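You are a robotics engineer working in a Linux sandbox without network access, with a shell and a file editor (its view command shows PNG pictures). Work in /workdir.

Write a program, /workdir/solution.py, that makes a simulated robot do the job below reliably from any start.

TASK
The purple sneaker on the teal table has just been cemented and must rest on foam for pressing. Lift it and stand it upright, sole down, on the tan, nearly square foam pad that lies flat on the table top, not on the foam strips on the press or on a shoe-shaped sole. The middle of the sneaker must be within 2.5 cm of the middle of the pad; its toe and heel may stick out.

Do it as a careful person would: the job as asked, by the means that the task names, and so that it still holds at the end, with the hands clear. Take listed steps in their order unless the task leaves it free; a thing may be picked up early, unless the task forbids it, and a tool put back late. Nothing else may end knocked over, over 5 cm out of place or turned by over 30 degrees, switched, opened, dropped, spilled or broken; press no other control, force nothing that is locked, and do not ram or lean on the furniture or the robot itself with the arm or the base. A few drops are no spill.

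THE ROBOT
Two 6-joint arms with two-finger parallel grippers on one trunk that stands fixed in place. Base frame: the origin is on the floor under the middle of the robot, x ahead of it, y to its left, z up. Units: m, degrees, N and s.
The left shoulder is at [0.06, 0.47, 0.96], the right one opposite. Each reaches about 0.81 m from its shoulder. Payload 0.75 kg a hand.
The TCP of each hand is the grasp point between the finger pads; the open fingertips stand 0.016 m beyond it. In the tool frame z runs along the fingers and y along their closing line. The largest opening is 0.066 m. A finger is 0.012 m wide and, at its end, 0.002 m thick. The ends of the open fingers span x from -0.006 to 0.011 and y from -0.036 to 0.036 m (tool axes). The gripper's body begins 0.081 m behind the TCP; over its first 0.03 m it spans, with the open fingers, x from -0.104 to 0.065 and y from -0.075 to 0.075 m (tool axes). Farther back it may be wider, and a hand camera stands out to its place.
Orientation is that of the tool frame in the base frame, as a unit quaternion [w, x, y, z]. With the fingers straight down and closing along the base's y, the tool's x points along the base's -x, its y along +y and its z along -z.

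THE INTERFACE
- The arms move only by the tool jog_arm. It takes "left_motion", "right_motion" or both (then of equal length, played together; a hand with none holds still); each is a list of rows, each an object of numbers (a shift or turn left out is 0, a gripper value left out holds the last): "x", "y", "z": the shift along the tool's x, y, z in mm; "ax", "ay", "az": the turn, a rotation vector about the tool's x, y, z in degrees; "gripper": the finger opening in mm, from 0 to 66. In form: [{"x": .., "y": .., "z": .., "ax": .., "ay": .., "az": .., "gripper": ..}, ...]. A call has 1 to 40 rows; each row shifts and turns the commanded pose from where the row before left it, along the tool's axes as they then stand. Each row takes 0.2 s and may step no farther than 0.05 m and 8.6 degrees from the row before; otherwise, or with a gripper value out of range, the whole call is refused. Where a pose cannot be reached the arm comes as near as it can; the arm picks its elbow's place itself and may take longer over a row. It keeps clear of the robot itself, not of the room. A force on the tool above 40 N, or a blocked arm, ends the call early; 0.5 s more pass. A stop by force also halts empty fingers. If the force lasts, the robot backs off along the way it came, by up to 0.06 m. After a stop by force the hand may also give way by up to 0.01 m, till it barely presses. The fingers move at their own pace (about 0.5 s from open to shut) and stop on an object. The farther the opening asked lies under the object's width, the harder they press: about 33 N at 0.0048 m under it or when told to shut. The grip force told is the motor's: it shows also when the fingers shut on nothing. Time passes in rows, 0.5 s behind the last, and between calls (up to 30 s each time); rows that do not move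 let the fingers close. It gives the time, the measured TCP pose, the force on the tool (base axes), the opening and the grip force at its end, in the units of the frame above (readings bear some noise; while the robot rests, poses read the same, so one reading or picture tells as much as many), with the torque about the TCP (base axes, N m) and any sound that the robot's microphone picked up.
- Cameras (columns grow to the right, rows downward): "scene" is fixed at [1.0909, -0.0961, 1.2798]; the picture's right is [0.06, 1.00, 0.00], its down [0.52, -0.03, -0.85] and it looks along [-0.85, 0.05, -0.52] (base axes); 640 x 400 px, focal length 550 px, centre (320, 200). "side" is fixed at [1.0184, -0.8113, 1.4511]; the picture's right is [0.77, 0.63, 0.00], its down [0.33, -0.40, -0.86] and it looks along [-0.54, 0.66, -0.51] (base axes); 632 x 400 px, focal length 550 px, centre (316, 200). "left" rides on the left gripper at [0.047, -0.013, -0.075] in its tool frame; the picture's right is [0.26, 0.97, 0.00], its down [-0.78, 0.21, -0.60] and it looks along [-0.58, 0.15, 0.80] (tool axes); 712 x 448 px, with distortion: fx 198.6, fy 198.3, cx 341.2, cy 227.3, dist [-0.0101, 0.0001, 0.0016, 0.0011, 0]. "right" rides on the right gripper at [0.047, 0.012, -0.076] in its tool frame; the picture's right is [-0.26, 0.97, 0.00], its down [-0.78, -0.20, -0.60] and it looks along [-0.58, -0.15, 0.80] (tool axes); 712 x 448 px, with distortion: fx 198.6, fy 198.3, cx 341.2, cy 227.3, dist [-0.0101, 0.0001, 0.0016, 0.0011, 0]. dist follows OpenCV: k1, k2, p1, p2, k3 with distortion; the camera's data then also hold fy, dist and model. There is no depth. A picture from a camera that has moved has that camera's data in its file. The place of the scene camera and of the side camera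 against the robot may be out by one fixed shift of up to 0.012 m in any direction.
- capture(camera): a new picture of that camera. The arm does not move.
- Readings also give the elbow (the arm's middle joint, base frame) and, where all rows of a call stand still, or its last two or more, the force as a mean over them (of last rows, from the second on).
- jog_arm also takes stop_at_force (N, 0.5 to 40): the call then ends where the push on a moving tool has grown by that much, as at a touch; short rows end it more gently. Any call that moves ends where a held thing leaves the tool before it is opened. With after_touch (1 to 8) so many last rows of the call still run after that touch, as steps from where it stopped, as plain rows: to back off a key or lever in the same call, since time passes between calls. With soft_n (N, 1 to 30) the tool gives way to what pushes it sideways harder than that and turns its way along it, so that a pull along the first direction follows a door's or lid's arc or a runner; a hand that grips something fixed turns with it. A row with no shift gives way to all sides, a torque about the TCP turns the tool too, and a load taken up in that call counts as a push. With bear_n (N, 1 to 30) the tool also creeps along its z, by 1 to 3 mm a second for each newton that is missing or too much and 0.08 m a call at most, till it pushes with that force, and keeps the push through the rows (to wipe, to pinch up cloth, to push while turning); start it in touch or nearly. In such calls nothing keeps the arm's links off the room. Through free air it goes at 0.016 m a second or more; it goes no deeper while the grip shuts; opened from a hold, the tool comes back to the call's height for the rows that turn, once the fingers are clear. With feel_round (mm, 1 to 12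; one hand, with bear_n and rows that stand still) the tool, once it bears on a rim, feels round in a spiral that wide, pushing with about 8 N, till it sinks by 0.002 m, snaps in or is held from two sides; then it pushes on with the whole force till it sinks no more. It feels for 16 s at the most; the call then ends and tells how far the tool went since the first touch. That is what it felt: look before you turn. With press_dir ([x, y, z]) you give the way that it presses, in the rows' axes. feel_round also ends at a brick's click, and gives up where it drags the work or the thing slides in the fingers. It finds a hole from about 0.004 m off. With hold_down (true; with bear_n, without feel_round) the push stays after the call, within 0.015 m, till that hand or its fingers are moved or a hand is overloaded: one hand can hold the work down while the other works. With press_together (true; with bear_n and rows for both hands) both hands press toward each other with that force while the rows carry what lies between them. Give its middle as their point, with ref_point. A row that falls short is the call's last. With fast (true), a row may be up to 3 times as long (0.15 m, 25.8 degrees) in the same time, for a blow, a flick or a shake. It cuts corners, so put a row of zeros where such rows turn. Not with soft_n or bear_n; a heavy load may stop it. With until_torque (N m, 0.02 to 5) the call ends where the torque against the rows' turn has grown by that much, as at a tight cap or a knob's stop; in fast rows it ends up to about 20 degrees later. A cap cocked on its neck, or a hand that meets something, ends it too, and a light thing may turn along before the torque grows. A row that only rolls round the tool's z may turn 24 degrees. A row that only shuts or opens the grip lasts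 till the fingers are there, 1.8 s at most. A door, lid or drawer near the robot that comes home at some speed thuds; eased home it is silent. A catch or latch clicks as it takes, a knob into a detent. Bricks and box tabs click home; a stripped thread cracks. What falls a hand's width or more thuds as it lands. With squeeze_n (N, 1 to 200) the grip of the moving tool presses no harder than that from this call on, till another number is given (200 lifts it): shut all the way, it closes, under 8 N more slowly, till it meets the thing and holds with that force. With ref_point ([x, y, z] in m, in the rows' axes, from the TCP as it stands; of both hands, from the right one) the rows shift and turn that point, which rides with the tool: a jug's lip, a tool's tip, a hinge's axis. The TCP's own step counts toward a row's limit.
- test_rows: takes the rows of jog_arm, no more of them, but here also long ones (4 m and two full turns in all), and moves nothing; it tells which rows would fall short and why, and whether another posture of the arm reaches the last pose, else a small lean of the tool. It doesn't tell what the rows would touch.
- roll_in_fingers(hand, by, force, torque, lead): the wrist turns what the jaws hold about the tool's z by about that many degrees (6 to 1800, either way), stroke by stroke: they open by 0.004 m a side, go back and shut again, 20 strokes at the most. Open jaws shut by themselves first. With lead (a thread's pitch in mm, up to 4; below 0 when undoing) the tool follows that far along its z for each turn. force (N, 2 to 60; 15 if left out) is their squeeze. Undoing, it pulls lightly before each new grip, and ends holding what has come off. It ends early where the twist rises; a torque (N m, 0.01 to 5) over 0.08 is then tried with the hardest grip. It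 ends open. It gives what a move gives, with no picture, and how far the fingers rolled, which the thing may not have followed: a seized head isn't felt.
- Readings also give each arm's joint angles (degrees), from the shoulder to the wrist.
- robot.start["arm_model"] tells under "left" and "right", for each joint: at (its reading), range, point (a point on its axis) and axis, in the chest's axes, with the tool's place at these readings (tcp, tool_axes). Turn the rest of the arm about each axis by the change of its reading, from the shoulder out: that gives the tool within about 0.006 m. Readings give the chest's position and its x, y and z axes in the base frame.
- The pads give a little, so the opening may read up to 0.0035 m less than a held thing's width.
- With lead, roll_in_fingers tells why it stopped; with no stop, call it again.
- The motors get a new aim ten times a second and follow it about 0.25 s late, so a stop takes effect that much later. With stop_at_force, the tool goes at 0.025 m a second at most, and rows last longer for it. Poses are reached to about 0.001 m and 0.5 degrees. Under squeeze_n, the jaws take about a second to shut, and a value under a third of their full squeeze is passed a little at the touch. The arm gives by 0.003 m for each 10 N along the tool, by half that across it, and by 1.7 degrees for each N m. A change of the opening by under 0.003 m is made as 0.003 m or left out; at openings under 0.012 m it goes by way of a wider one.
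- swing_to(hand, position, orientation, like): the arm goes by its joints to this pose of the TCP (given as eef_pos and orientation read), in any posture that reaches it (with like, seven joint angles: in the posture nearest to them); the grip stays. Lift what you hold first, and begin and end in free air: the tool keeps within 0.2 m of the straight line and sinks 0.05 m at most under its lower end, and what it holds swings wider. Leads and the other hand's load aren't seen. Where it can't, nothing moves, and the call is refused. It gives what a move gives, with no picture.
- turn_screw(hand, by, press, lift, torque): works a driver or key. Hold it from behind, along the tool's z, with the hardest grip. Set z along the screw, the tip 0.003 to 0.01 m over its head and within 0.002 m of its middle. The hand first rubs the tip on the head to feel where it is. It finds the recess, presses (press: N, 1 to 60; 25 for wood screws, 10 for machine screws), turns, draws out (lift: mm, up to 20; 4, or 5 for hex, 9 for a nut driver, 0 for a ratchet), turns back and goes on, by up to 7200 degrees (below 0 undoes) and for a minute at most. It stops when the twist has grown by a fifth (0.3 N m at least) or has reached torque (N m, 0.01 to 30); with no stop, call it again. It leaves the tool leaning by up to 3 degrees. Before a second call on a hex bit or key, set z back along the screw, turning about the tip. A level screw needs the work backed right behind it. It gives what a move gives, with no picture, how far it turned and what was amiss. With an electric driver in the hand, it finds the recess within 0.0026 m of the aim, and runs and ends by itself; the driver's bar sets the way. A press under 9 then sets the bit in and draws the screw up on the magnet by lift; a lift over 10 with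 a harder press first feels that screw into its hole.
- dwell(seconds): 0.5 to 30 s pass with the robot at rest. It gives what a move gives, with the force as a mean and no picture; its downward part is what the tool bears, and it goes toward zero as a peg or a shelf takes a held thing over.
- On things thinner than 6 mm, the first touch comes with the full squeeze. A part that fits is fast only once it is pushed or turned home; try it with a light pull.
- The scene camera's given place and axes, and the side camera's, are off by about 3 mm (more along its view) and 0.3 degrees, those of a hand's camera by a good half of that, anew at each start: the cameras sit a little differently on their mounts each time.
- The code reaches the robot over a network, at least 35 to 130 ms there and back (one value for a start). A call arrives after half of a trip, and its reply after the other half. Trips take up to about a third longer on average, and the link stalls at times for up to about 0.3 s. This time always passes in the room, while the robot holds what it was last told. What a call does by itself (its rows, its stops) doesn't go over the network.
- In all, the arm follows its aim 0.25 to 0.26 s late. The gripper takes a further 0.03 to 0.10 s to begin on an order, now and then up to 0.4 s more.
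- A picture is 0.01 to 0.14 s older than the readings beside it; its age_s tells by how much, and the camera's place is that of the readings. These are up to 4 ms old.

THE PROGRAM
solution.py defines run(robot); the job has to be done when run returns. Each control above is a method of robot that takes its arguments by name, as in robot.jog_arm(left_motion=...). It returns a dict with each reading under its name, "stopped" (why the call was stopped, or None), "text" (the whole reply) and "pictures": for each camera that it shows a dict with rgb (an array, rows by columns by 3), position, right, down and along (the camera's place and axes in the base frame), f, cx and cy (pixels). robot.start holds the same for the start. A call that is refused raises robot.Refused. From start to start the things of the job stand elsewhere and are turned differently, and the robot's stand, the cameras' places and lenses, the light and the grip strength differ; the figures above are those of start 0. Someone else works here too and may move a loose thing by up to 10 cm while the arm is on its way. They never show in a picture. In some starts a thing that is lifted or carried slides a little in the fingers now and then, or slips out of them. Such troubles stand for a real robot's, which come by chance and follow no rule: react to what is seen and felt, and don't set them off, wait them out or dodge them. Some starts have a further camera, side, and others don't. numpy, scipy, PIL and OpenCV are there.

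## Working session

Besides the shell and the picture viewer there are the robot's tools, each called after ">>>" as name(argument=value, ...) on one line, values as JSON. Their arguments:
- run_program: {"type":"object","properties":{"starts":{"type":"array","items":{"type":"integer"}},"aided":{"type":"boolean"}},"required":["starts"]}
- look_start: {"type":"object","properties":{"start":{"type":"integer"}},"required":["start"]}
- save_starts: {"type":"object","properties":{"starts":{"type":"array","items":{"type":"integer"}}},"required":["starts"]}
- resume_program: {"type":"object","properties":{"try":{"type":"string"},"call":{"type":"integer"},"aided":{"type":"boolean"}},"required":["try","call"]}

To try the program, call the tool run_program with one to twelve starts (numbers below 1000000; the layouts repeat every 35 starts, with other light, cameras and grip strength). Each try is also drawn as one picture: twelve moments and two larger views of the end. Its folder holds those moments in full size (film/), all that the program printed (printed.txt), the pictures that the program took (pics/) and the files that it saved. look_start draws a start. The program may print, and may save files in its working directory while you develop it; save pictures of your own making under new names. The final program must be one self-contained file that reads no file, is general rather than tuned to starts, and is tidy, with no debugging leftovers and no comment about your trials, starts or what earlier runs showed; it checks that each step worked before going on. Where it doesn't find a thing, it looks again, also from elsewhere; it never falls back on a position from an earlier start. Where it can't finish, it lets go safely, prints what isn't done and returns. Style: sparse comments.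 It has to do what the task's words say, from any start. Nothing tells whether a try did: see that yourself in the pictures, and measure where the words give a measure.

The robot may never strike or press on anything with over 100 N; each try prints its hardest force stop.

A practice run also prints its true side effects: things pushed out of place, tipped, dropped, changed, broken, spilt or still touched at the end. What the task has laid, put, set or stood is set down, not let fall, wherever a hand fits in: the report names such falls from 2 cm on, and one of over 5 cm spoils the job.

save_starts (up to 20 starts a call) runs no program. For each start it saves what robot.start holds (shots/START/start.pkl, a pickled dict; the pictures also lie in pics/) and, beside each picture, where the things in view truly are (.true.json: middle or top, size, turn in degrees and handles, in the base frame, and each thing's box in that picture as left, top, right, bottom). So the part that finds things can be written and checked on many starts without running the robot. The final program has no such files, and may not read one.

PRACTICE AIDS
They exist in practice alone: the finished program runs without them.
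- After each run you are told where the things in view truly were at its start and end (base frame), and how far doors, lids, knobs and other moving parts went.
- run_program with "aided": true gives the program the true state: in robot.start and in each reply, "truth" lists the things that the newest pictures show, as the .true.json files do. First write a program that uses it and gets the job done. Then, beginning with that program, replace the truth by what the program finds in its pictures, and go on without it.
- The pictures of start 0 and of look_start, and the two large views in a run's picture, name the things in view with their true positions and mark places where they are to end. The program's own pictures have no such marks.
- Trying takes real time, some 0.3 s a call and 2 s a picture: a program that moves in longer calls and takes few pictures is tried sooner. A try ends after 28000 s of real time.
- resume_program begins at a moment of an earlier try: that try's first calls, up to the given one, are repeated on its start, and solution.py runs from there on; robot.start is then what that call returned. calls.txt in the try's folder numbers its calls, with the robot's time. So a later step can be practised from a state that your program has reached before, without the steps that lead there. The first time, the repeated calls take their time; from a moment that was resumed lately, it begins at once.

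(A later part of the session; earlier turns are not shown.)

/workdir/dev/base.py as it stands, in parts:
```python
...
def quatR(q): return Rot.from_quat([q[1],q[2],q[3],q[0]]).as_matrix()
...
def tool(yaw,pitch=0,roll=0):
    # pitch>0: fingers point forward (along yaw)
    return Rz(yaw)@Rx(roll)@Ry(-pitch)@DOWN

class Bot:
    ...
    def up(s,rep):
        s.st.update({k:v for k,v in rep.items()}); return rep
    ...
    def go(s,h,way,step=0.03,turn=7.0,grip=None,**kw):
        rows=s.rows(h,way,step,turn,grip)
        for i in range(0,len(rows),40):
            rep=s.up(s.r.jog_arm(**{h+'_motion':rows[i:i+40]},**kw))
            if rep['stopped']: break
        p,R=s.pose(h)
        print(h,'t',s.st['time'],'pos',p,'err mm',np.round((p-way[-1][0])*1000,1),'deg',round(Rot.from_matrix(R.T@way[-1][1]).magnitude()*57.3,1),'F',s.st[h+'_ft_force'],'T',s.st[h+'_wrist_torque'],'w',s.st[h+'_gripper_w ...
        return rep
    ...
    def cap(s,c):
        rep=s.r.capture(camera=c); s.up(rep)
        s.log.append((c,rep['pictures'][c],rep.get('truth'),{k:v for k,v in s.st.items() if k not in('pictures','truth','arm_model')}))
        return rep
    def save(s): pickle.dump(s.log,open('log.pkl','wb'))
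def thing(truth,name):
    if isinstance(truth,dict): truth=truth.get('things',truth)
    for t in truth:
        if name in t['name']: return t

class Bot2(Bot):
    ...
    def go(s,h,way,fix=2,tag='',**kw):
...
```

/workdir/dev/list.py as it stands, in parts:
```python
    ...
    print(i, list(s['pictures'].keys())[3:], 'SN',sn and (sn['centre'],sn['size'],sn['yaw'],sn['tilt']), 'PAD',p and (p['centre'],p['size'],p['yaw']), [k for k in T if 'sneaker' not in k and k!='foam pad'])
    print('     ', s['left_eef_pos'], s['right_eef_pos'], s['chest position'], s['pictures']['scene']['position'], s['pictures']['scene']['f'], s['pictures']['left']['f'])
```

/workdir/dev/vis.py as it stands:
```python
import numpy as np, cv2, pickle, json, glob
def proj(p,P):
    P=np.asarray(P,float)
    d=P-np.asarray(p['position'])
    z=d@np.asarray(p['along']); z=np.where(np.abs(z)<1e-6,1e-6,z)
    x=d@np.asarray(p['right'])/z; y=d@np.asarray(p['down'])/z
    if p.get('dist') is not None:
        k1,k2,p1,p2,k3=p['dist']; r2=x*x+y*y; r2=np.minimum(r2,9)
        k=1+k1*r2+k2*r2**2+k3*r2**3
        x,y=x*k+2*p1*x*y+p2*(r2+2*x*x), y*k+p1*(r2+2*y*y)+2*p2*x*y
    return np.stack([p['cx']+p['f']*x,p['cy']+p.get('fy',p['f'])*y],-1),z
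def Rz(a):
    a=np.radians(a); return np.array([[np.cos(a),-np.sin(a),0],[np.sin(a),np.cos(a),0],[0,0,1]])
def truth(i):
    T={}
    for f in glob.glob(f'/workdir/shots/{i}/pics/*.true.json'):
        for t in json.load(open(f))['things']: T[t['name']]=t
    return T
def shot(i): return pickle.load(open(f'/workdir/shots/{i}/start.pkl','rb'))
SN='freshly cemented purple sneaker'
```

View /workdir/dev/t.png

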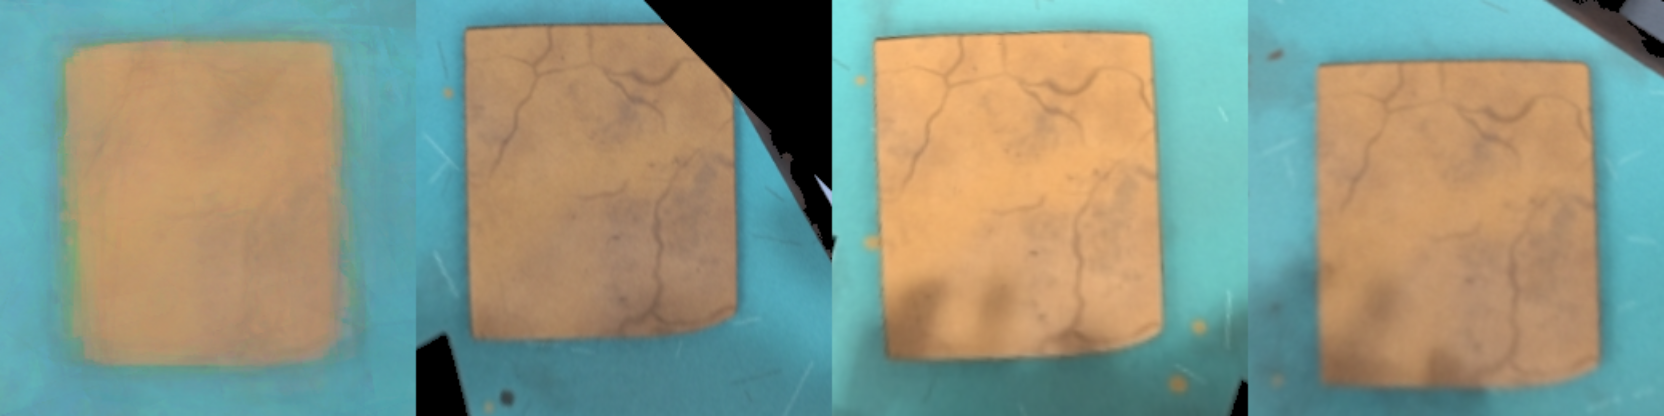

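```bash
cd /workdir; cat > dev/padres.py <<'E'
import sys; sys.path.insert(0,'dev')
from vis import *
from scipy.optimize import minimize
POLY=np.array([(-89,99),(-30,104),(78,103),(83,98),(87,0),(89,-86),(70,-96),(30,-102),(-82,-102)])*1e-3
def smap(rgb):
    a=rgb.astype(np.float32)+4; m=(a[...,1]>a[...,0]*1.3)&(a[...,2]>a[...,0]*1.2)&(a[...,1]>60)
    d=np.log(a)-np.log(np.median(a[m],0)); u=d[...,0]-d[...,1]; v=d[...,2]-d[...,1]; w=d.mean(2)
    return np.where((u>0.42)&(v<-0.16)&(w>-0.6),1.,np.where((u<0.42)&(w>-0.7),-1.,0)).astype(np.float32)
def fit(p,c,yaw):
    S=smap(p['rgb'])
    def f(x):
        P=np.c_[POLY,np.zeros(len(POLY))]@Rz(yaw+x[2]).T+[c[0]+x[0]*1e-3,c[1]+x[1]*1e-3,0.722]
        uv,_=proj(p,P); m=np.zeros(S.shape,np.uint8); cv2.fillPoly(m,[np.round((uv-0.5)*16).astype(np.int32)],255,cv2.LINE_AA,4)
        f.vis=((m>0)&(S>0)).sum()/max(cv2.contourArea(uv.astype(np.float32)),1)
        return -(m*S).sum()/255
    r=minimize(f,[0,0,0],method='Nelder-Mead',options=dict(initial_simplex=np.vstack([np.zeros(3),np.diag([10,10,3])]),xatol=.1,fatol=.1)); f(r.x)
    return r.x,f.vis
for i in range(35):
    s=shot(i); t=truth(i)['foam pad']; line=f'{i:2d}'
    for cam in('left','right','scene','side'):
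        x,vis=fit(s['pictures'][cam],t['centre'],t['yaw'])
        line+=f' | {cam[:2]} '+(f'{x[0]:5.1f} {x[1]:5.1f} {x[2]:4.1f} v{vis:.1f}' if vis>0.5 else ' '*21)
    print(line)
E
python3 dev/padres.py 2>/dev/null
```

```text
 0 | le  11.7  17.6 -2.5 v0.6 | ri                       | sc  15.1 -10.8 -0.8 v1.0 | si  -3.1  -2.9 -1.2 v1.0
 1 | le   2.9 -24.6 -1.2 v0.9 | ri                       | sc  -6.9   8.3 -1.6 v1.0 | si   7.6   2.5 -1.9 v1.0
 2 | le  -6.3  10.2 -3.2 v0.6 | ri  13.1 -12.1 -3.3 v0.9 | sc   2.6   1.6 -1.3 v1.0 | si   5.0   3.2 -1.6 v1.0
 3 | le   9.1 -18.3 -0.4 v0.9 | ri                       | sc  -4.5  -6.4 -1.8 v1.0 | si   3.7  -9.6 -1.9 v1.0
 4 | le  -4.3  15.1 -4.7 v1.0 | ri                       | sc  -6.9  -2.1 -1.3 v1.0 | si -11.1  -1.3 -1.8 v1.0
 5 | le -13.4  -2.4  2.3 v1.0 | ri                       | sc   4.3   8.4 -2.2 v1.0 | si   4.6   5.4 -1.3 v1.0
 6 | le  -1.8 -15.2  0.2 v1.0 | ri  -9.6  -4.3 -1.6 v1.0 | sc   6.1   2.1 -1.6 v1.0 | si   5.7   4.4 -2.5 v0.8
 7 | le   9.1   6.6 -0.6 v1.0 | ri                       | sc  -6.8   1.2 -1.5 v0.9 | si   2.8   0.9 -1.9 v1.0
 8 | le -11.1  -6.8 -2.8 v0.9 | ri -14.1 -13.3  2.6 v0.6 | sc  -2.4  -8.6 -1.9 v1.0 | si  -0.2  -8.0 -2.3 v0.9
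 9 | le                       | ri                       | sc  -9.3  -0.5 -2.0 v1.0 | si  -4.9  -3.8 -1.1 v0.5
10 | le   2.2   5.7 -0.2 v0.8 | ri                       | sc  -7.7   7.0 -2.1 v1.0 | si  -2.3  -1.5 -1.7 v1.0
11 | le                       | ri                       | sc  11.6 -15.8 -1.5 v1.0 | si   8.3  -0.8 -1.5 v0.8
12 | le   4.0   8.5 -2.0 v0.7 | ri  14.1 -17.7 -3.1 v0.9 | sc  -7.0   9.0 -2.3 v1.0 | si  -6.3   4.4 -2.2 v1.0
13 | le -13.5   1.8 -0.2 v1.0 | ri                       | sc  11.0  -2.0 -1.9 v1.0 | si  -0.1  -5.7 -1.5 v1.0
14 | le  -5.5  -4.9  3.4 v1.0 | ri                       | sc   6.7   2.0 -1.2 v1.0 | si   7.1   5.4 -2.0 v1.0
15 | le  -3.9   6.0  0.7 v1.0 | ri                       | sc   8.4  -8.0 -1.6 v1.0 | si   4.7 -12.8 -1.9 v1.0
16 | le   4.7  14.6 -3.7 v0.8 | ri                       | sc   8.3   0.8 -2.2 v1.0 | si   8.4  -5.3 -1.7 v0.6
17 | le  15.4   9.6 -4.1 v1.0 | ri                       | sc   1.5  -1.7 -1.7 v1.0 | si  -4.3  -0.5 -1.8 v1.0
18 | le                       | ri                       | sc   5.4   2.4 -0.7 v1.0 | si   4.3   0.7 -1.3 v1.0
19 | le  -4.5  -2.8  2.5 v0.5 | ri                       | sc  -8.4  -3.5 -0.6 v1.0 | si  -9.9   3.9 -1.1 v0.7
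20 | le  -4.6   0.8 -0.5 v0.7 | ri                       | sc   4.2  -1.2 -2.0 v1.0 | si  -3.0  -8.7 -1.2 v1.0
21 | le -13.0 -11.6 -4.0 v0.9 | ri                       | sc -19.8 -13.6 -0.5 v1.0 | si  -3.9  -8.8 -0.7 v1.0
22 | le                       | ri                       | sc   1.9   6.8 -2.7 v0.8 | si  -0.0   3.6 -1.9 v1.0
23 | le -22.4 -16.3  2.9 v1.0 | ri                       | sc  13.2  -2.6 -1.2 v1.0 | si   8.8  -5.3 -1.9 v0.9
24 | le  -1.5   9.1 -2.5 v0.9 | ri   5.3  13.3 -3.8 v0.8 | sc   4.2  -5.2 -2.3 v0.9 | si   3.7 -17.7 -3.1 v1.0
25 | le  -3.1 -11.2  2.3 v1.0 | ri  -7.5  -5.4 -3.2 v0.8 | sc   0.0   2.9 -0.9 v1.0 | si  -1.4  -3.4 -1.9 v1.0
26 | le                       | ri                       | sc  -3.4   8.0 -2.0 v1.0 | si   7.6   3.4 -2.1 v1.0
27 | le                       | ri                       | sc  16.3  -5.8 -1.3 v1.0 | si   9.7  -5.3 -1.1 v0.9
28 | le                       | ri  14.4  -9.5 -5.2 v0.6 | sc   8.4   2.7 -1.3 v1.0 | si   5.1  -1.9 -1.2 v0.9
29 | le   6.9   5.1 -3.9 v0.9 | ri                       | sc  -8.7   8.3 -2.2 v1.0 | si   6.6   1.0 -2.3 v1.0
30 | le  -5.5 -12.2 -1.6 v0.8 | ri                       | sc   1.1   1.0 -2.1 v1.0 | si   9.2   5.1 -2.4 v1.0
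31 | le -18.9  -5.7 -2.3 v0.9 | ri  24.5  -0.4 -5.5 v0.5 | sc   7.1   6.9 -2.7 v1.0 | si   2.5   0.1 -2.6 v0.9
32 | le  -7.6   1.6 -0.7 v0.8 | ri                       | sc   6.8  -3.5 -2.0 v1.0 | si   5.8  -2.3 -2.5 v1.0
33 | le   1.3  -3.2  0.4 v1.0 | ri -26.2  16.4  3.2 v0.5 | sc  10.0   4.9 -1.1 v1.0 | si   9.4   9.7 -1.4 v1.0
34 | le  31.2  20.4 -4.4 v1.0 | ri                       | sc  -7.2  -6.0 -2.2 v1.0 | si  -4.4  -5.5 -2.2 v0.8
```

```bash
cd /workdir; cat > dev/fing.py <<'E'
import sys; sys.path.insert(0,'dev')
from vis import *
from scipy.spatial.transform import Rotation as Rot
np.set_printoptions(precision=4,suppress=True,linewidth=170)
tiles=[]
for i in (0,1,3,6,7,17,23,31,34,33):
    s=shot(i); p=s['pictures']['left']; q=s['left_orientation']; R=Rot.from_quat(q[1:]+q[:1]).as_matrix(); t=np.array(s['left_eef_pos'])
    print(i,R.T@(p['position']-t),R.T@p['along'],R.T@p['right'],p['f'],p['cx'],p['cy'],p['dist'],p['age_s'])
    im=(255*(p['rgb'][130:330,200:520,::-1]/255.)**0.6).astype(np.uint8); im=cv2.resize(im,None,fx=1.2,fy=1.2)
    P=np.array([[x,y,0.016] for x in(-0.006,0.011) for y in(-0.034,0.034)])@R.T+t
    uv,_=proj(p,P)
    for a in (uv-[200,130])*1.2: cv2.circle(im,tuple(np.round(a).astype(int)),2,(0,0,255),-1)
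    cv2.putText(im,str(i),(5,18),0,0.6,(0,255,255),2); tiles.append(im)
    for th in json.load(open(f'shots/{i}/pics/000_left.true.json'))['things']:
        if th['name']=='foam pad' and 'box' in th:
            B=np.array([[a,b,c] for a in(-.5,.5) for b in(-.5,.5) for c in(-.5,.5)])*th['size']@Rz(th['yaw']).T+th['centre']
            uv,_=proj(p,B); print('    box',th['box'],uv.min(0).round(),uv.max(0).round())
cv2.imwrite('dev/t.png',np.vstack([np.hstack(tiles[:5]),np.hstack(tiles[5:])]))
E
python3 dev/fing.py
```

```text
0 [ 0.0474 -0.0116 -0.0749] [-0.5771  0.1518  0.8025] [ 0.2538  0.9673 -0.0007] 198.6 341.2 227.3 [-0.0101  0.0001  0.0016  0.0011  0.    ] 0.024
    box [265, -15, 455, 157] [ 251. -166.] [457. 151.]
1 [ 0.0475 -0.0117 -0.075 ] [-0.5761  0.1512  0.8033] [0.2549 0.967  0.0009] 198.6 341.2 227.3 [-0.0101  0.0001  0.0016  0.0011  0.    ] 0.098
    box [171, -15, 334, 171] [197. -55.] [356. 173.]
3 [ 0.0476 -0.0119 -0.0752] [-0.5763  0.1525  0.803 ] [ 0.2553  0.9668 -0.0005] 198.6 341.2 227.3 [-0.0101  0.0001  0.0016  0.0011  0.    ] 0.046
    box [325, -15, 513, 195] [336. -56.] [537. 201.]
6 [ 0.0473 -0.0119 -0.075 ] [-0.5768  0.1518  0.8028] [0.2561 0.9667 0.0013] 198.6 341.2 227.3 [-0.0101  0.0001  0.0016  0.0011  0.    ] 0.048
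    box [270, 76, 386, 203] [280.  79.] [398. 207.]
7 [ 0.0476 -0.0118 -0.0749] [-0.5778  0.1532  0.8017] [ 0.2555  0.9669 -0.0006] 198.6 341.2 227.3 [-0.0101  0.0001  0.0016  0.0011  0.    ] 0.112
    box [270, 58, 408, 212] [264.  42.] [408. 211.]
17 [ 0.0477 -0.0117 -0.0749] [-0.5772  0.1529  0.8021] [ 0.256   0.9667 -0.0001] 198.6 341.2 227.3 [-0.0101  0.0001  0.0016  0.0011  0.    ] 0.021
    box [284, 58, 444, 226] [278.  33.] [452. 219.]
23 [ 0.0473 -0.0119 -0.075 ] [-0.5749  0.1542  0.8035] [ 0.2567  0.9665 -0.0019] 198.6 341.2 227.3 [-0.0101  0.0001  0.0016  0.0011  0.    ] 0.021
    box [357, 22, 514, 159] [358.  37.] [525. 179.]
31 [ 0.0476 -0.0119 -0.075 ] [-0.5776  0.1544  0.8015] [ 0.2565  0.9665 -0.0014] 198.6 341.2 227.3 [-0.0101  0.0001  0.0016  0.0011  0.    ] 0.027
    box [339, -15, 519, 176] [337. -10.] [516. 191.]
34 [ 0.0476 -0.0118 -0.075 ] [-0.5767  0.1521  0.8027] [ 0.2546  0.967  -0.0003] 198.6 341.2 227.3 [-0.0101  0.0001  0.0016  0.0011  0.    ] 0.089
    box [291, 23, 465, 215] [275. -33.] [470. 203.]
33 [ 0.047  -0.0118 -0.0748] [-0.5765  0.1537  0.8024] [ 0.256   0.9666 -0.0013] 198.6 341.2 227.3 [-0.0101  0.0001  0.0016  0.0011  0.    ] 0.019
    box [273, 49, 411, 209] [269.  33.] [419. 211.]
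```

View /workdir/dev/t.png

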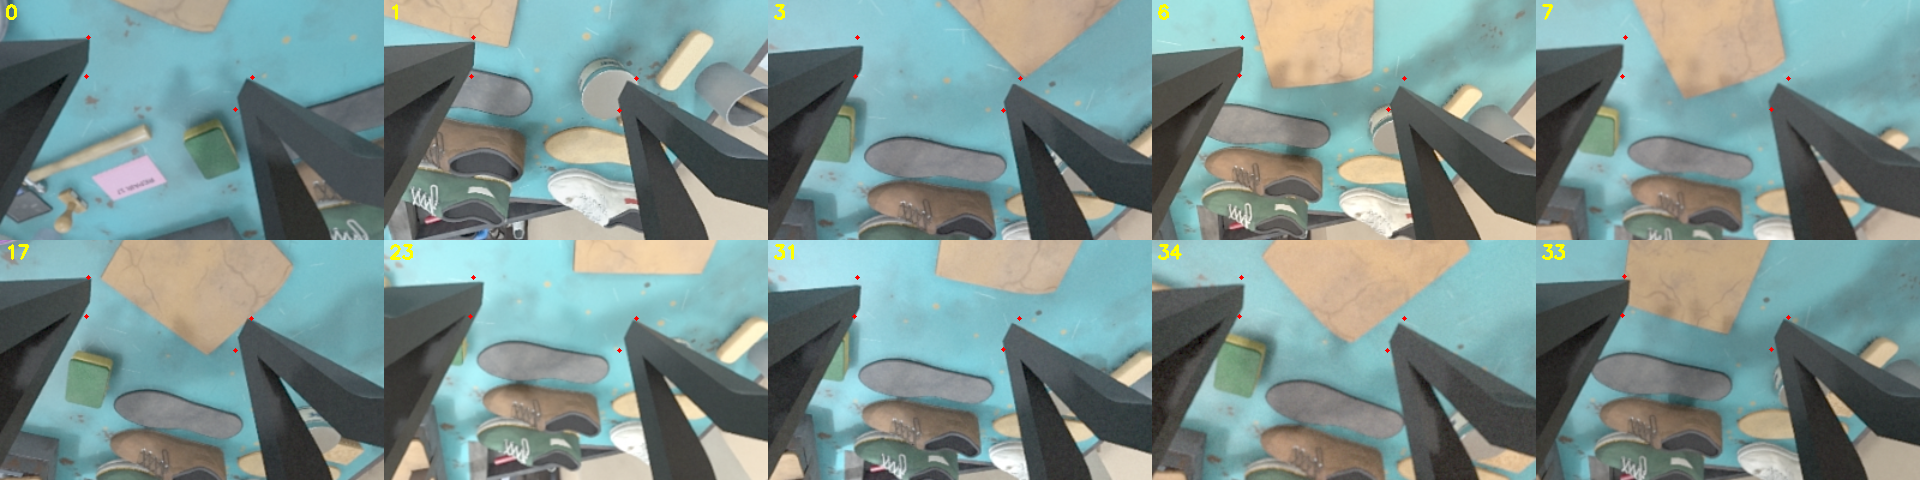

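```bash
cd /workdir; cat dev/base.py > solution.py; cat >> solution.py <<'E'

def run(robot):
    b=Bot2(robot); h='left'
    c=np.array(thing(robot.start['truth'],'foam pad')['centre'])
    b.log.append((h,robot.start['pictures'][h],robot.start['truth'],{k:v for k,v in b.st.items() if k not in('pictures','truth')}))
    b.cap(h); b.up(robot.dwell(seconds=2)); b.cap(h)
    b.go('right',[([0.33,-0.42,1.05],tool(0))],fix=0)
    cam=robot.start['pictures'][h]; p,R=np.array(robot.start['left_eef_pos']),quatR(robot.start['left_orientation']); off=R.T@(cam['position']-p)
    for yaw,pitch,roll,d in [(0,0,0,0.36),(-45,0,0,0.36),(-90,0,0,0.36),(-135,0,0,0.36),(-170,0,0,0.36),(-90,25,0,0.36),(-90,0,25,0.36),(0,0,-25,0.36),(45,0,0,0.36),(90,0,0,0.36),(0,0,0,0.28),(0,0,0,0.42)]:
        R=tool(yaw,pitch,roll)
        look=R@np.array([-0.1,0,1.]); look/=np.linalg.norm(look)
        pt=c-look*d-R@off
        b.go(h,[(pt,R)],step=0.045,turn=8,fix=0)
        b.cap(h); b.cap('scene')
    b.save()
E
```

```text
(no output)
```

>>> run_program(starts=[1,34], aided=true)

```text
start 1: the program ran to its end; ended at 32 s after 40 calls; force stops 0; side effects: none; picture: runs/007_start1/film.png
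truly, at the start (base frame, m): freshly cemented purple sneaker middle [0.282, -0.037, 0.759], turned 90.0 degrees; foam pad middle [0.449, 0.258, 0.716], turned -93.0 degrees; tin lid middle [0.58, 0.5, 0.76], turned -100.0 degrees; cement tin middle [0.58, 0.5, 0.736], turned -100.0 degrees; hammer middle [0.515, -0.14, 0.724], turned -92.0 degrees; black rubber sole middle [0.644, 0.26, 0.714], turned -90.0 degrees; nail brush middle [0.515, 0.605, 0.727], turned 170.0 degrees; index card middle [0.608, -0.1, 0.711], turned -90.0 degrees; sponge middle [0.6, 0.075, 0.726]; sanding block middle [0.625, 0.605, 0.723], turned 90.0 degrees; brown soleless shoe middle [0.751, 0.27, 0.75], turned -89.0 degrees; rubber stamp middle [0.605, -0.235, 0.749], turned -180.0 degrees; glue brush middle [0.54, 0.727, 0.802], turned 91.0 degrees; brush pot middle [0.54, 0.7, 0.755], turned 90.0 degrees; ink pad middle [0.54, -0.355, 0.718], turned -90.0 degrees; brown rubber sole middle [0.731, 0.57, 0.714], turned -90.0 degrees
truly, at the end (base frame, m): freshly cemented purple sneaker middle [0.282, -0.037, 0.759], turned 90.0 degrees; foam pad middle [0.449, 0.258, 0.716], turned -93.0 degrees; small spray bottle trigger middle [0.525, -0.471, 0.89], turned to -0.0 degrees (shut 0.0, open 20.0); small spray bottle middle [0.535, -0.5, 0.822], turned -70.0 degrees; lid middle [0.54, -0.67, 0.903], turned -90.0 degrees; black rubber sole middle [0.644, 0.26, 0.714], turned -90.0 degrees; tin lid middle [0.58, 0.5, 0.76], turned -100.0 degrees; ink pad middle [0.54, -0.355, 0.718], turned -90.0 degrees; sponge middle [0.6, 0.075, 0.726]; cement tin middle [0.58, 0.5, 0.736], turned -100.0 degrees; hammer middle [0.515, -0.14, 0.724], turned -92.0 degrees; drinking water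 bottle middle [0.54, -0.67, 0.809], turned -90.0 degrees; brown soleless shoe middle [0.751, 0.27, 0.75], turned -89.0 degrees; lid middle [0.665, -0.53, 0.776], turned 90.0 degrees; rubber stamp middle [0.605, -0.235, 0.749], turned -180.0 degrees
truly, parts that move: small spray bottle trigger turns from 0 (shut) to 20 (open) degrees: -0 at the start, -0 to -0 on the way, -0 at the end
 right 6.1 [([-1.0, 2.3, -8.1], 1.5)] F [0.0, -0.8, -8.6] T [-0.04, -0.36, -0.04] w 0.066 0.0
 left 7.3 [([-1.1, 3.7, 1.8], 0.2)] F [-16.3, 7.8, -7.3] T [-0.13, -0.35, -0.03] w 0.066 0.1
 left 9.3 [([-1.3, 1.2, 2.4], 0.7)] F [-17.1, 9.5, -6.8] T [-0.25, -0.27, 0.05] w 0.066 0.1
 left 11.2 [([-0.7, 3.0, 2.2], 0.7)] F [-7.9, 5.6, -0.8] T [0.16, 0.22, 0.0] w 0.066 0.2
 left 13.2 [([1.6, 0.4, -6.3], 1.1)] F [15.5, -8.6, 5.2] T [0.24, 0.23, 0.05] w 0.066 0.1
 left 14.9 [([1.8, 0.1, -8.8], 1.3)] F [19.3, -10.5, 4.6] T [0.2, 0.35, 0.05] w 0.066 0.0
 left 17.9 [([1.7, -1.8, -7.5], 1.2)] F [18.1, -0.6, 1.7] T [0.07, 0.33, -0.23] w 0.066 0.2
 left 19.6 [([2.6, -2.0, -0.9], 0.4)] F [8.8, -8.9, 0.6] T [-0.32, -0.1, -0.11] w 0.066 0.0
 left 23.0 [([-2.8, -0.2, 2.4], 0.8)] F [-15.0, -0.6, -4.3] T [0.18, -0.37, 0.1] w 0.066 0.1
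 left 25.1 [([-0.9, 0.7, 2.8], 0.5)] F [-15.1, 8.4, -6.5] T [-0.23, -0.26, -0.02] w 0.066 0.0
 left 27.1 [([2.7, -0.3, -5.6], 0.8)] F [14.7, -7.2, 4.1] T [0.03, 0.23, 0.01] w 0.066 0.2
 left 30.6 [([-0.0, -1.7, 6.0], 0.6)] F [-0.3, -1.6, 4.6] T [0.24, 0.35, -0.02] w 0.066 0.0
 left 32.2 [([2.0, 0.7, -13.6], 1.5)] F [-0.3, 0.7, -8.3] T [-0.09, -0.29, -0.04] w 0.066 0.1

start 34: the program ran to its end; ended at 32 s after 40 calls; force stops 0; side effects: none; picture: runs/007_start34/film.png
truly, at the start (base frame, m): freshly cemented purple sneaker middle [0.331, -0.229, 0.759], turned 90.0 degrees; foam pad middle [0.329, 0.098, 0.716], turned 62.0 degrees; hammer middle [0.465, -0.24, 0.724], turned -92.0 degrees; rubber stamp middle [0.555, -0.335, 0.749], turned -180.0 degrees; index card middle [0.558, -0.2, 0.711], turned -90.0 degrees; ink pad middle [0.49, -0.455, 0.718], turned -90.0 degrees; small spray bottle trigger middle [0.475, -0.571, 0.89], turned to -0.0 degrees (shut 0.0, open 20.0); sponge middle [0.55, -0.025, 0.726]; plastic cup middle [0.635, -0.485, 0.77], turned 90.0 degrees; small spray bottle middle [0.485, -0.6, 0.822], turned -70.0 degrees; black rubber sole middle [0.594, 0.16, 0.714], turned -90.0 degrees; plastic cup middle [0.75, -0.485, 0.77], turned 90.0 degrees; lid middle [0.615, -0.63, 0.776], turned 90.0 degrees; brown soleless shoe middle [0.701, 0.17, 0.75], turned -89.0 degrees; tub middle [0.615, -0.63, 0.744], turned 90.0 degrees; tin lid middle [0.53, 0.4, 0.76], turned -100.0 degrees
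truly, at the end (base frame, m): freshly cemented purple sneaker middle [0.331, -0.229, 0.759], turned 90.0 degrees; foam pad middle [0.329, 0.098, 0.716], turned 62.0 degrees; small spray bottle trigger middle [0.475, -0.571, 0.89], turned to -0.0 degrees (shut 0.0, open 20.0); small spray bottle middle [0.485, -0.6, 0.822], turned -70.0 degrees; hammer middle [0.465, -0.24, 0.724], turned -92.0 degrees; ink pad middle [0.49, -0.455, 0.718], turned -90.0 degrees; rubber stamp middle [0.555, -0.335, 0.749], turned -180.0 degrees; lid middle [0.49, -0.77, 0.903], turned -90.0 degrees; sponge middle [0.55, -0.025, 0.726]; plastic cup middle [0.635, -0.485, 0.77], turned 90.0 degrees; black rubber sole middle [0.594, 0.16, 0.714], turned -90.0 degrees; lid middle [0.615, -0.63, 0.776], turned 90.0 degrees
truly, parts that move: small spray bottle trigger turns from 0 (shut) to 20 (open) degrees: -0 at the start, -0 to -0 on the way, -0 at the end
 right 4.8 [([2.4, 1.0, -3.2], 0.3)] F [13.5, 2.6, 4.9] T [-0.01, -0.41, -0.03] w 0.066 0.1
 left 5.9 [([2.1, -4.3, -6.9], 0.6)] F [12.4, -16.7, 3.8] T [-0.16, -0.28, 0.01] w 0.066 0.0
 left 7.9 [([0.1, 3.4, 3.5], 0.7)] F [-12.1, 16.2, -6.2] T [-0.09, -0.22, 0.02] w 0.066 0.0
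 left 10.0 [([-0.4, 2.0, 3.7], 0.7)] F [-11.5, 18.7, -7.5] T [-0.28, -0.12, 0.06] w 0.066 0.1
 left 12.0 [([1.6, 1.0, 1.6], 0.7)] F [8.4, -10.6, 6.5] T [0.31, 0.08, 0.0] w 0.066 0.0
 left 13.9 [([2.1, -0.3, -8.0], 1.2)] F [7.6, -10.7, -1.6] T [-0.36, -0.1, 0.04] w 0.066 0.0
 left 16.9 [([-0.2, -1.7, -3.0], 1.0)] F [13.0, -8.4, 2.1] T [0.18, 0.16, -0.17] w 0.066 0.1
 left 18.8 [([0.4, 5.9, 6.7], 0.8)] F [-2.9, 14.6, -5.2] T [-0.2, 0.05, -0.07] w 0.066 0.1
 left 22.3 [([-0.1, -2.4, -2.1], 0.6)] F [11.7, -8.5, -0.3] T [0.06, -0.17, -0.02] w 0.066 0.2
 left 24.6 [([-4.5, 3.0, 3.1], 0.7)] F [-10.5, 14.2, -5.9] T [-0.23, -0.12, -0.02] w 0.066 0.1
 left 26.6 [([0.2, 1.1, 1.3], 0.7)] F [6.8, -7.9, 6.2] T [0.25, 0.22, -0.03] w 0.066 0.1
 left 29.9 [([-1.5, -2.1, 9.2], 1.1)] F [3.1, -4.4, 6.6] T [0.23, 0.23, 0.03] w 0.066 0.0
 left 31.6 [([-0.5, -1.6, -15.0], 1.4)] F [-2.1, 3.4, -8.6] T [-0.25, -0.09, -0.05] w 0.066 0.0
```

```bash
cd /workdir; cat > dev/he.py <<'E'
import sys; sys.path.insert(0,'dev')
from vis import *
from scipy.spatial.transform import Rotation as Rot
from scipy.optimize import minimize, least_squares
exec(open('dev/padres.py').read().split('for i in range(35)')[0])
np.set_printoptions(precision=1,suppress=True,linewidth=170)
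for st in (1,34):
    L=pickle.load(open(f'runs/007_start{st}/log.pkl','rb')); t=truth(st)['foam pad']; obs=[]
    for cam,p,tr,s in L:
        if cam!='left': continue
        x,vis=fit(p,t['centre'],t['yaw'])
        q=s['left_orientation']; R=Rot.from_quat(q[1:]+q[:1]).as_matrix()
        print(st,'err',x,'in tool',R.T@[x[0],x[1],0],f'v{vis:.2f}',s['left_joint angles'])
        P=np.c_[POLY,np.zeros(len(POLY))]@Rz(t['yaw']+x[2]).T+[t['centre'][0]+x[0]*1e-3,t['centre'][1]+x[1]*1e-3,0.722]
        obs.append((p,R,np.array(s['left_eef_pos']),proj(p,P)[0]))
    def cor(p,R,x):
        Q=R@Rot.from_rotvec(x[3:6],degrees=True).as_matrix()@R.T
        return dict(p,position=p['position']+R@x[:3]*1e-3,**{k:Q@p[k] for k in('right','down','along')})
    def res(x):
        P=np.c_[POLY,np.zeros(len(POLY))]@Rz(t['yaw']+x[6]).T+[t['centre'][0]+x[7]*1e-3,t['centre'][1]+x[8]*1e-3,0.722]
        return np.concatenate([(proj(cor(p,R,x),P)[0]-uv).ravel() for p,R,_,uv in obs])
    r=least_squares(res,np.zeros(9)); print('mount shift mm, rot deg (tool axes), pad yaw, pad xy',r.x,'rms px',np.sqrt((res(np.zeros(9))**2).mean()),np.sqrt((r.fun**2).mean()))
E
python3 dev/he.py
```

```text
1 err [  2.9 -24.6  -1.2] in tool [ -2.9 -24.6  -0.2] v0.88 [14.8, 13.8, 0.0, 85.9, -0.1, 81.1, 14.7]
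1 err [  2.8 -24.8  -1.2] in tool [ -2.9 -24.8  -0.2] v0.88 [14.8, 13.8, 0.0, 85.9, -0.1, 81.1, 14.7]
1 err [  3.7 -22.4  -0.6] in tool [ -3.7 -22.4  -0.1] v0.90 [14.8, 13.8, 0.0, 85.9, 0.0, 81.1, 14.7]
1 err [ -2.2 -25.5  -1.1] in tool [  2.1 -25.5  -0. ] v1.00 [26.2, 17.3, 0.0, 78.1, 0.0, 84.5, 26.1]
1 err [ -3.7 -24.5  -1.5] in tool [-14.4 -20.1   0. ] v1.01 [27.5, 19.5, 0.0, 74.7, 0.0, 85.8, -16.8]
1 err [ -6.3 -23.9  -1.1] in tool [-23.8  -6.6   0. ] v1.00 [28.9, 19.7, 0.0, 74.4, 0.0, 85.7, -60.5]
1 err [ -9.6 -22.4  -0.7] in tool [-22.7   8.8  -0.1] v1.00 [30.4, 19.7, 0.0, 76.0, -0.2, 85.2, -104.1]
1 err [-10.  -23.2  -0.2] in tool [-14.1  21.   -0.2] v1.00 [30.7, 17.9, 0.0, 79.2, -0.3, 83.9, -138.6]
1 err [ 12.1 -16.1  -0.5] in tool [-14.6  12.3   6.5] v1.02 [2.9, 12.0, 0.0, 95.3, 25.8, 74.3, -94.9]
1 err [-14.6 -15.7  -1. ] in tool [-15.6 -13.3  -6.1] v0.97 [48.6, -7.3, 0.0, 118.2, -22.7, 54.4, -30.2]
1 err [ 15.1 -17.7  -0. ] in tool [-15.2 -15.9   7.5] v1.04 [-0.3, 10.3, 0.0, 97.9, 26.1, 73.5, -9.0]
1 err [ -2.7 -23.1  -1. ] in tool [ 18.2 -14.4   0.1] v0.95 [26.6, 14.8, 0.0, 81.5, 0.2, 83.2, 71.5]
1 err [ -6.2 -22.4  -0.6] in tool [22.4  6.2 -0.2] v0.96 [27.9, 15.0, 0.0, 82.8, -0.2, 82.9, 118.0]
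1 err [ -3.4 -19.9  -0.3] in tool [  3.5 -19.9  -0. ] v0.83 [26.4, 22.2, 0.0, 85.3, -0.2, 72.2, 26.7]
1 err [ -4.2 -26.8  -1.5] in tool [  4.2 -26.8  -0.3] v1.01 [26.8, 18.1, 0.0, 68.4, -0.2, 95.0, 26.7]
mount shift mm, rot deg (tool axes), pad yaw, pad xy [ -7.9   0.2  -0.5  -0.3   1.6   1.8  -2.5  -4.  -21.6] rms px 12.764806079309666 4.051000748577233
34 err [31.2 20.4 -4.4] in tool [-31.2  20.4  -0. ] v1.01 [55.0, 31.7, 0.0, 62.9, 0.1, 86.5, 54.9]
34 err [31.2 20.4 -4.4] in tool [-31.2  20.4  -0. ] v1.01 [55.0, 31.7, 0.0, 62.9, 0.1, 86.5, 54.9]
34 err [30.3 19.5 -5.7] in tool [-30.3  19.5  -0. ] v1.00 [55.0, 31.7, 0.0, 62.9, 0.1, 86.3, 54.9]
34 err [27.8 27.1 -6.2] in tool [-27.8  27.1   0.1] v0.98 [52.2, 21.3, 0.0, 73.6, 0.1, 85.7, 52.1]
34 err [32.2 26.9 -5.4] in tool [-4.2 41.8 -0. ] v0.99 [52.2, 21.5, 0.0, 71.4, 0.1, 86.8, 7.7]
34 err [34.1 26.6 -6.2] in tool [26.3 34.3  0. ] v0.93 [53.7, 23.1, 0.0, 68.9, -0.1, 87.6, -35.8]
34 err [34.9 25.3 -6.4] in tool [42.5  7.3 -0.1] v0.91 [55.1, 23.0, 0.0, 69.3, 0.0, 87.4, -79.3]
34 err [33.1 21.9 -6.4] in tool [ 36.5 -15.5   0. ] v0.85 [55.9, 22.7, 0.0, 71.7, -0.1, 86.6, -113.6]
34 err [ 3.1 36.3 -0.8] in tool [ 33.    2.5 -15.4] v0.72 [32.5, -0.9, 0.0, 111.4, 25.1, 58.7, -69.6]
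34 err [46.   0.7 -7.1] in tool [ 0.5 41.7 19.6] v1.03 [78.7, 7.0, 0.0, 99.5, -26.3, 69.7, -2.6]
34 err [  2.5  41.  -11.1] in tool [ -2.1  37.1 -17.4] v0.86 [29.5, -2.3, 0.0, 114.9, 26.1, 57.8, 16.7]
34 err [28.7 24.4 -6.8] in tool [-37.6  -2.9  -0.1] v0.99 [53.0, 15.8, 0.0, 80.0, 0.1, 83.4, 97.8]
34 err [29.2 22.9 -6.5] in tool [-23.1 -29.   -0.1] v1.00 [54.3, 16.3, 0.0, 79.6, 0.2, 83.5, 143.9]
34 err [22.2 20.2 -7.6] in tool [-22.3  20.   -0.1] v0.96 [51.5, 22.8, 0.0, 83.7, 0.2, 72.5, 51.8]
34 err [31.5 29.9 -5.7] in tool [-31.6  29.8   0. ] v0.99 [52.8, 20.3, 0.0, 65.4, 0.2, 95.7, 52.9]
mount shift mm, rot deg (tool axes), pad yaw, pad xy [-30.9  32.2  -3.9   5.2   4.6  -2.8  -3.3  27.8  26.2] rms px 23.779746263161794 8.254469232268812
```

```bash
cd /workdir; cat > dev/he2.py <<'E'
import sys; sys.path.insert(0,'dev')
from vis import *
from scipy.spatial.transform import Rotation as Rot
from scipy.optimize import minimize, least_squares
exec(open('dev/padres.py').read().split('for i in range(35)')[0])
np.set_printoptions(precision=1,suppress=True,linewidth=170)
J=[0,1,3,4,5,6]
def fk(m,q):
    p=np.array(m['tcp']); R=np.array(m['tool_axes']).T
    for j in J[::-1]:
        Q=Rot.from_rotvec(np.array(m['axis'][j])*np.radians(q[j]-m['at'][j])).as_matrix()
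        p=Q@(p-m['point'][j])+m['point'][j]; R=Q@R
    return p+[0,0,0.96],R
def polyd(pts,uv):
    a=uv; b=np.roll(uv,-1,0); d=b-a
    t=np.clip(((pts[:,None]-a)*d).sum(-1)/(d*d).sum(-1),0,1); r=pts[:,None]-a-t[...,None]*d
    k=np.linalg.norm(r,axis=-1).argmin(1); r=r[np.arange(len(pts)),k]; n=np.c_[d[k,1],-d[k,0]]
    return np.linalg.norm(r,axis=1)*np.sign((r*n).sum(1))
tiles=[]
for st in (1,34):
    L=pickle.load(open(f'runs/007_start{st}/log.pkl','rb')); t=truth(st)['foam pad']; obs=[]; m=shot(st)['arm_model']['left']
    for cam,p,tr,s in L:
        if cam!='left': continue
        x,vis=fit(p,t['centre'],t['yaw'])
        P=np.c_[POLY,np.zeros(len(POLY))]@Rz(t['yaw']+x[2]).T+[t['centre'][0]+x[0]*1e-3,t['centre'][1]+x[1]*1e-3,0.722]
        S=smap(p['rgb']); M=cv2.morphologyEx((S>0).astype(np.uint8),cv2.MORPH_CLOSE,np.ones((5,5)))
        cu=proj(p,P.mean(0))[0]
        c=[c for c in cv2.findContours(M,0,1)[0] if cv2.pointPolygonTest(c,tuple(cu),False)>0][0][:,0]
        near=cv2.dilate((S<0).astype(np.uint8),np.ones((5,5))); c=c[(near[c[:,1],c[:,0]]>0)&(c[:,1]>2)][::4]+0.5
        obs.append((p,s['left_joint angles'],c))
    def cor(p,q,x):
        p0,R0=fk(m,q); q2=np.array(q); q2[J]+=x[:6]; p1,R1=fk(m,q2); Q=R1@R0.T
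        pos=Q@(p['position']-p0)+p1+R1@x[6:9]*1e-3; Q=R1@Rot.from_rotvec(x[9:12],degrees=True).as_matrix()@R0.T
        return dict(p,position=pos,**{k:Q@p[k] for k in('right','down','along')})
    P=np.c_[POLY*[0.985,0.985],np.zeros(len(POLY))]@Rz(t['yaw']-1.7).T+[t['centre'][0],t['centre'][1],0.722]
    def res(x):
        return np.concatenate([polyd(c,proj(cor(p,q,x),P)[0]) for p,q,c in obs]+[x[:6]*0.5,x[6:9]*1.0,x[9:]*10])
    r=least_squares(res,np.zeros(12),loss='soft_l1'); print('joint offs',r.x[:6],'mount',r.x[6:],'rms px',np.sqrt((res(np.zeros(12))**2).mean()),np.sqrt((r.fun**2).mean()))
    q=obs[3][1]; q2=np.array(q); q2[J]+=r.x[:6]; print('  tcp error mm',(fk(m,q2)[0]-fk(m,q)[0])*1000)
    for cam,p,tr,s in [l for l in L if l[0]=='scene'][:12:3]:
        im=(255*(p['rgb'][:,:,::-1]/255.)**0.6).astype(np.uint8); im=cv2.resize(im,None,fx=3,fy=3)
        x,_=fit(p,t['centre'],t['yaw']); p=dict(p,position=p['position']-np.r_[x[:2],0]*1e-3)
        q=s['left_joint angles']; q2=np.array(q); q2[J]+=r.x[:6]
        for qq,col in((q,(0,0,255)),(q2,(0,255,0))):
            tp,R=fk(m,qq); uv=proj(p,np.array([[0.002,y,0.016] for y in(-0.034,0.034)])@R.T+tp)[0]*3
            for a in uv: cv2.circle(im,tuple(np.round(a).astype(int)),3,col,-1)
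        tiles.append(cv2.getRectSubPix(im,(400,400),tuple(uv.mean(0)-[0,80])))
cv2.imwrite('dev/t.png',np.vstack([np.hstack(tiles[:4]),np.hstack(tiles[4:])]))
E
python3 dev/he2.py
```

```text
joint offs [ 0.9 -1.5  0.8 -3.4  0.8  0.9] mount [ 0.9  0.7  8.7  0.1  0.  -0. ] rms px 13.121876427257476 1.3204566691252615
  tcp error mm [-3.9  7.2  8.2]
joint offs [-2.3  1.  -0.7  6.8  0.   1.5] mount [ 1.   5.2 -5.1  0.8 -0.4 -0. ] rms px 19.921447740366652 1.061030873537034
  tcp error mm [-1.2 -6.1 -2.5]
```

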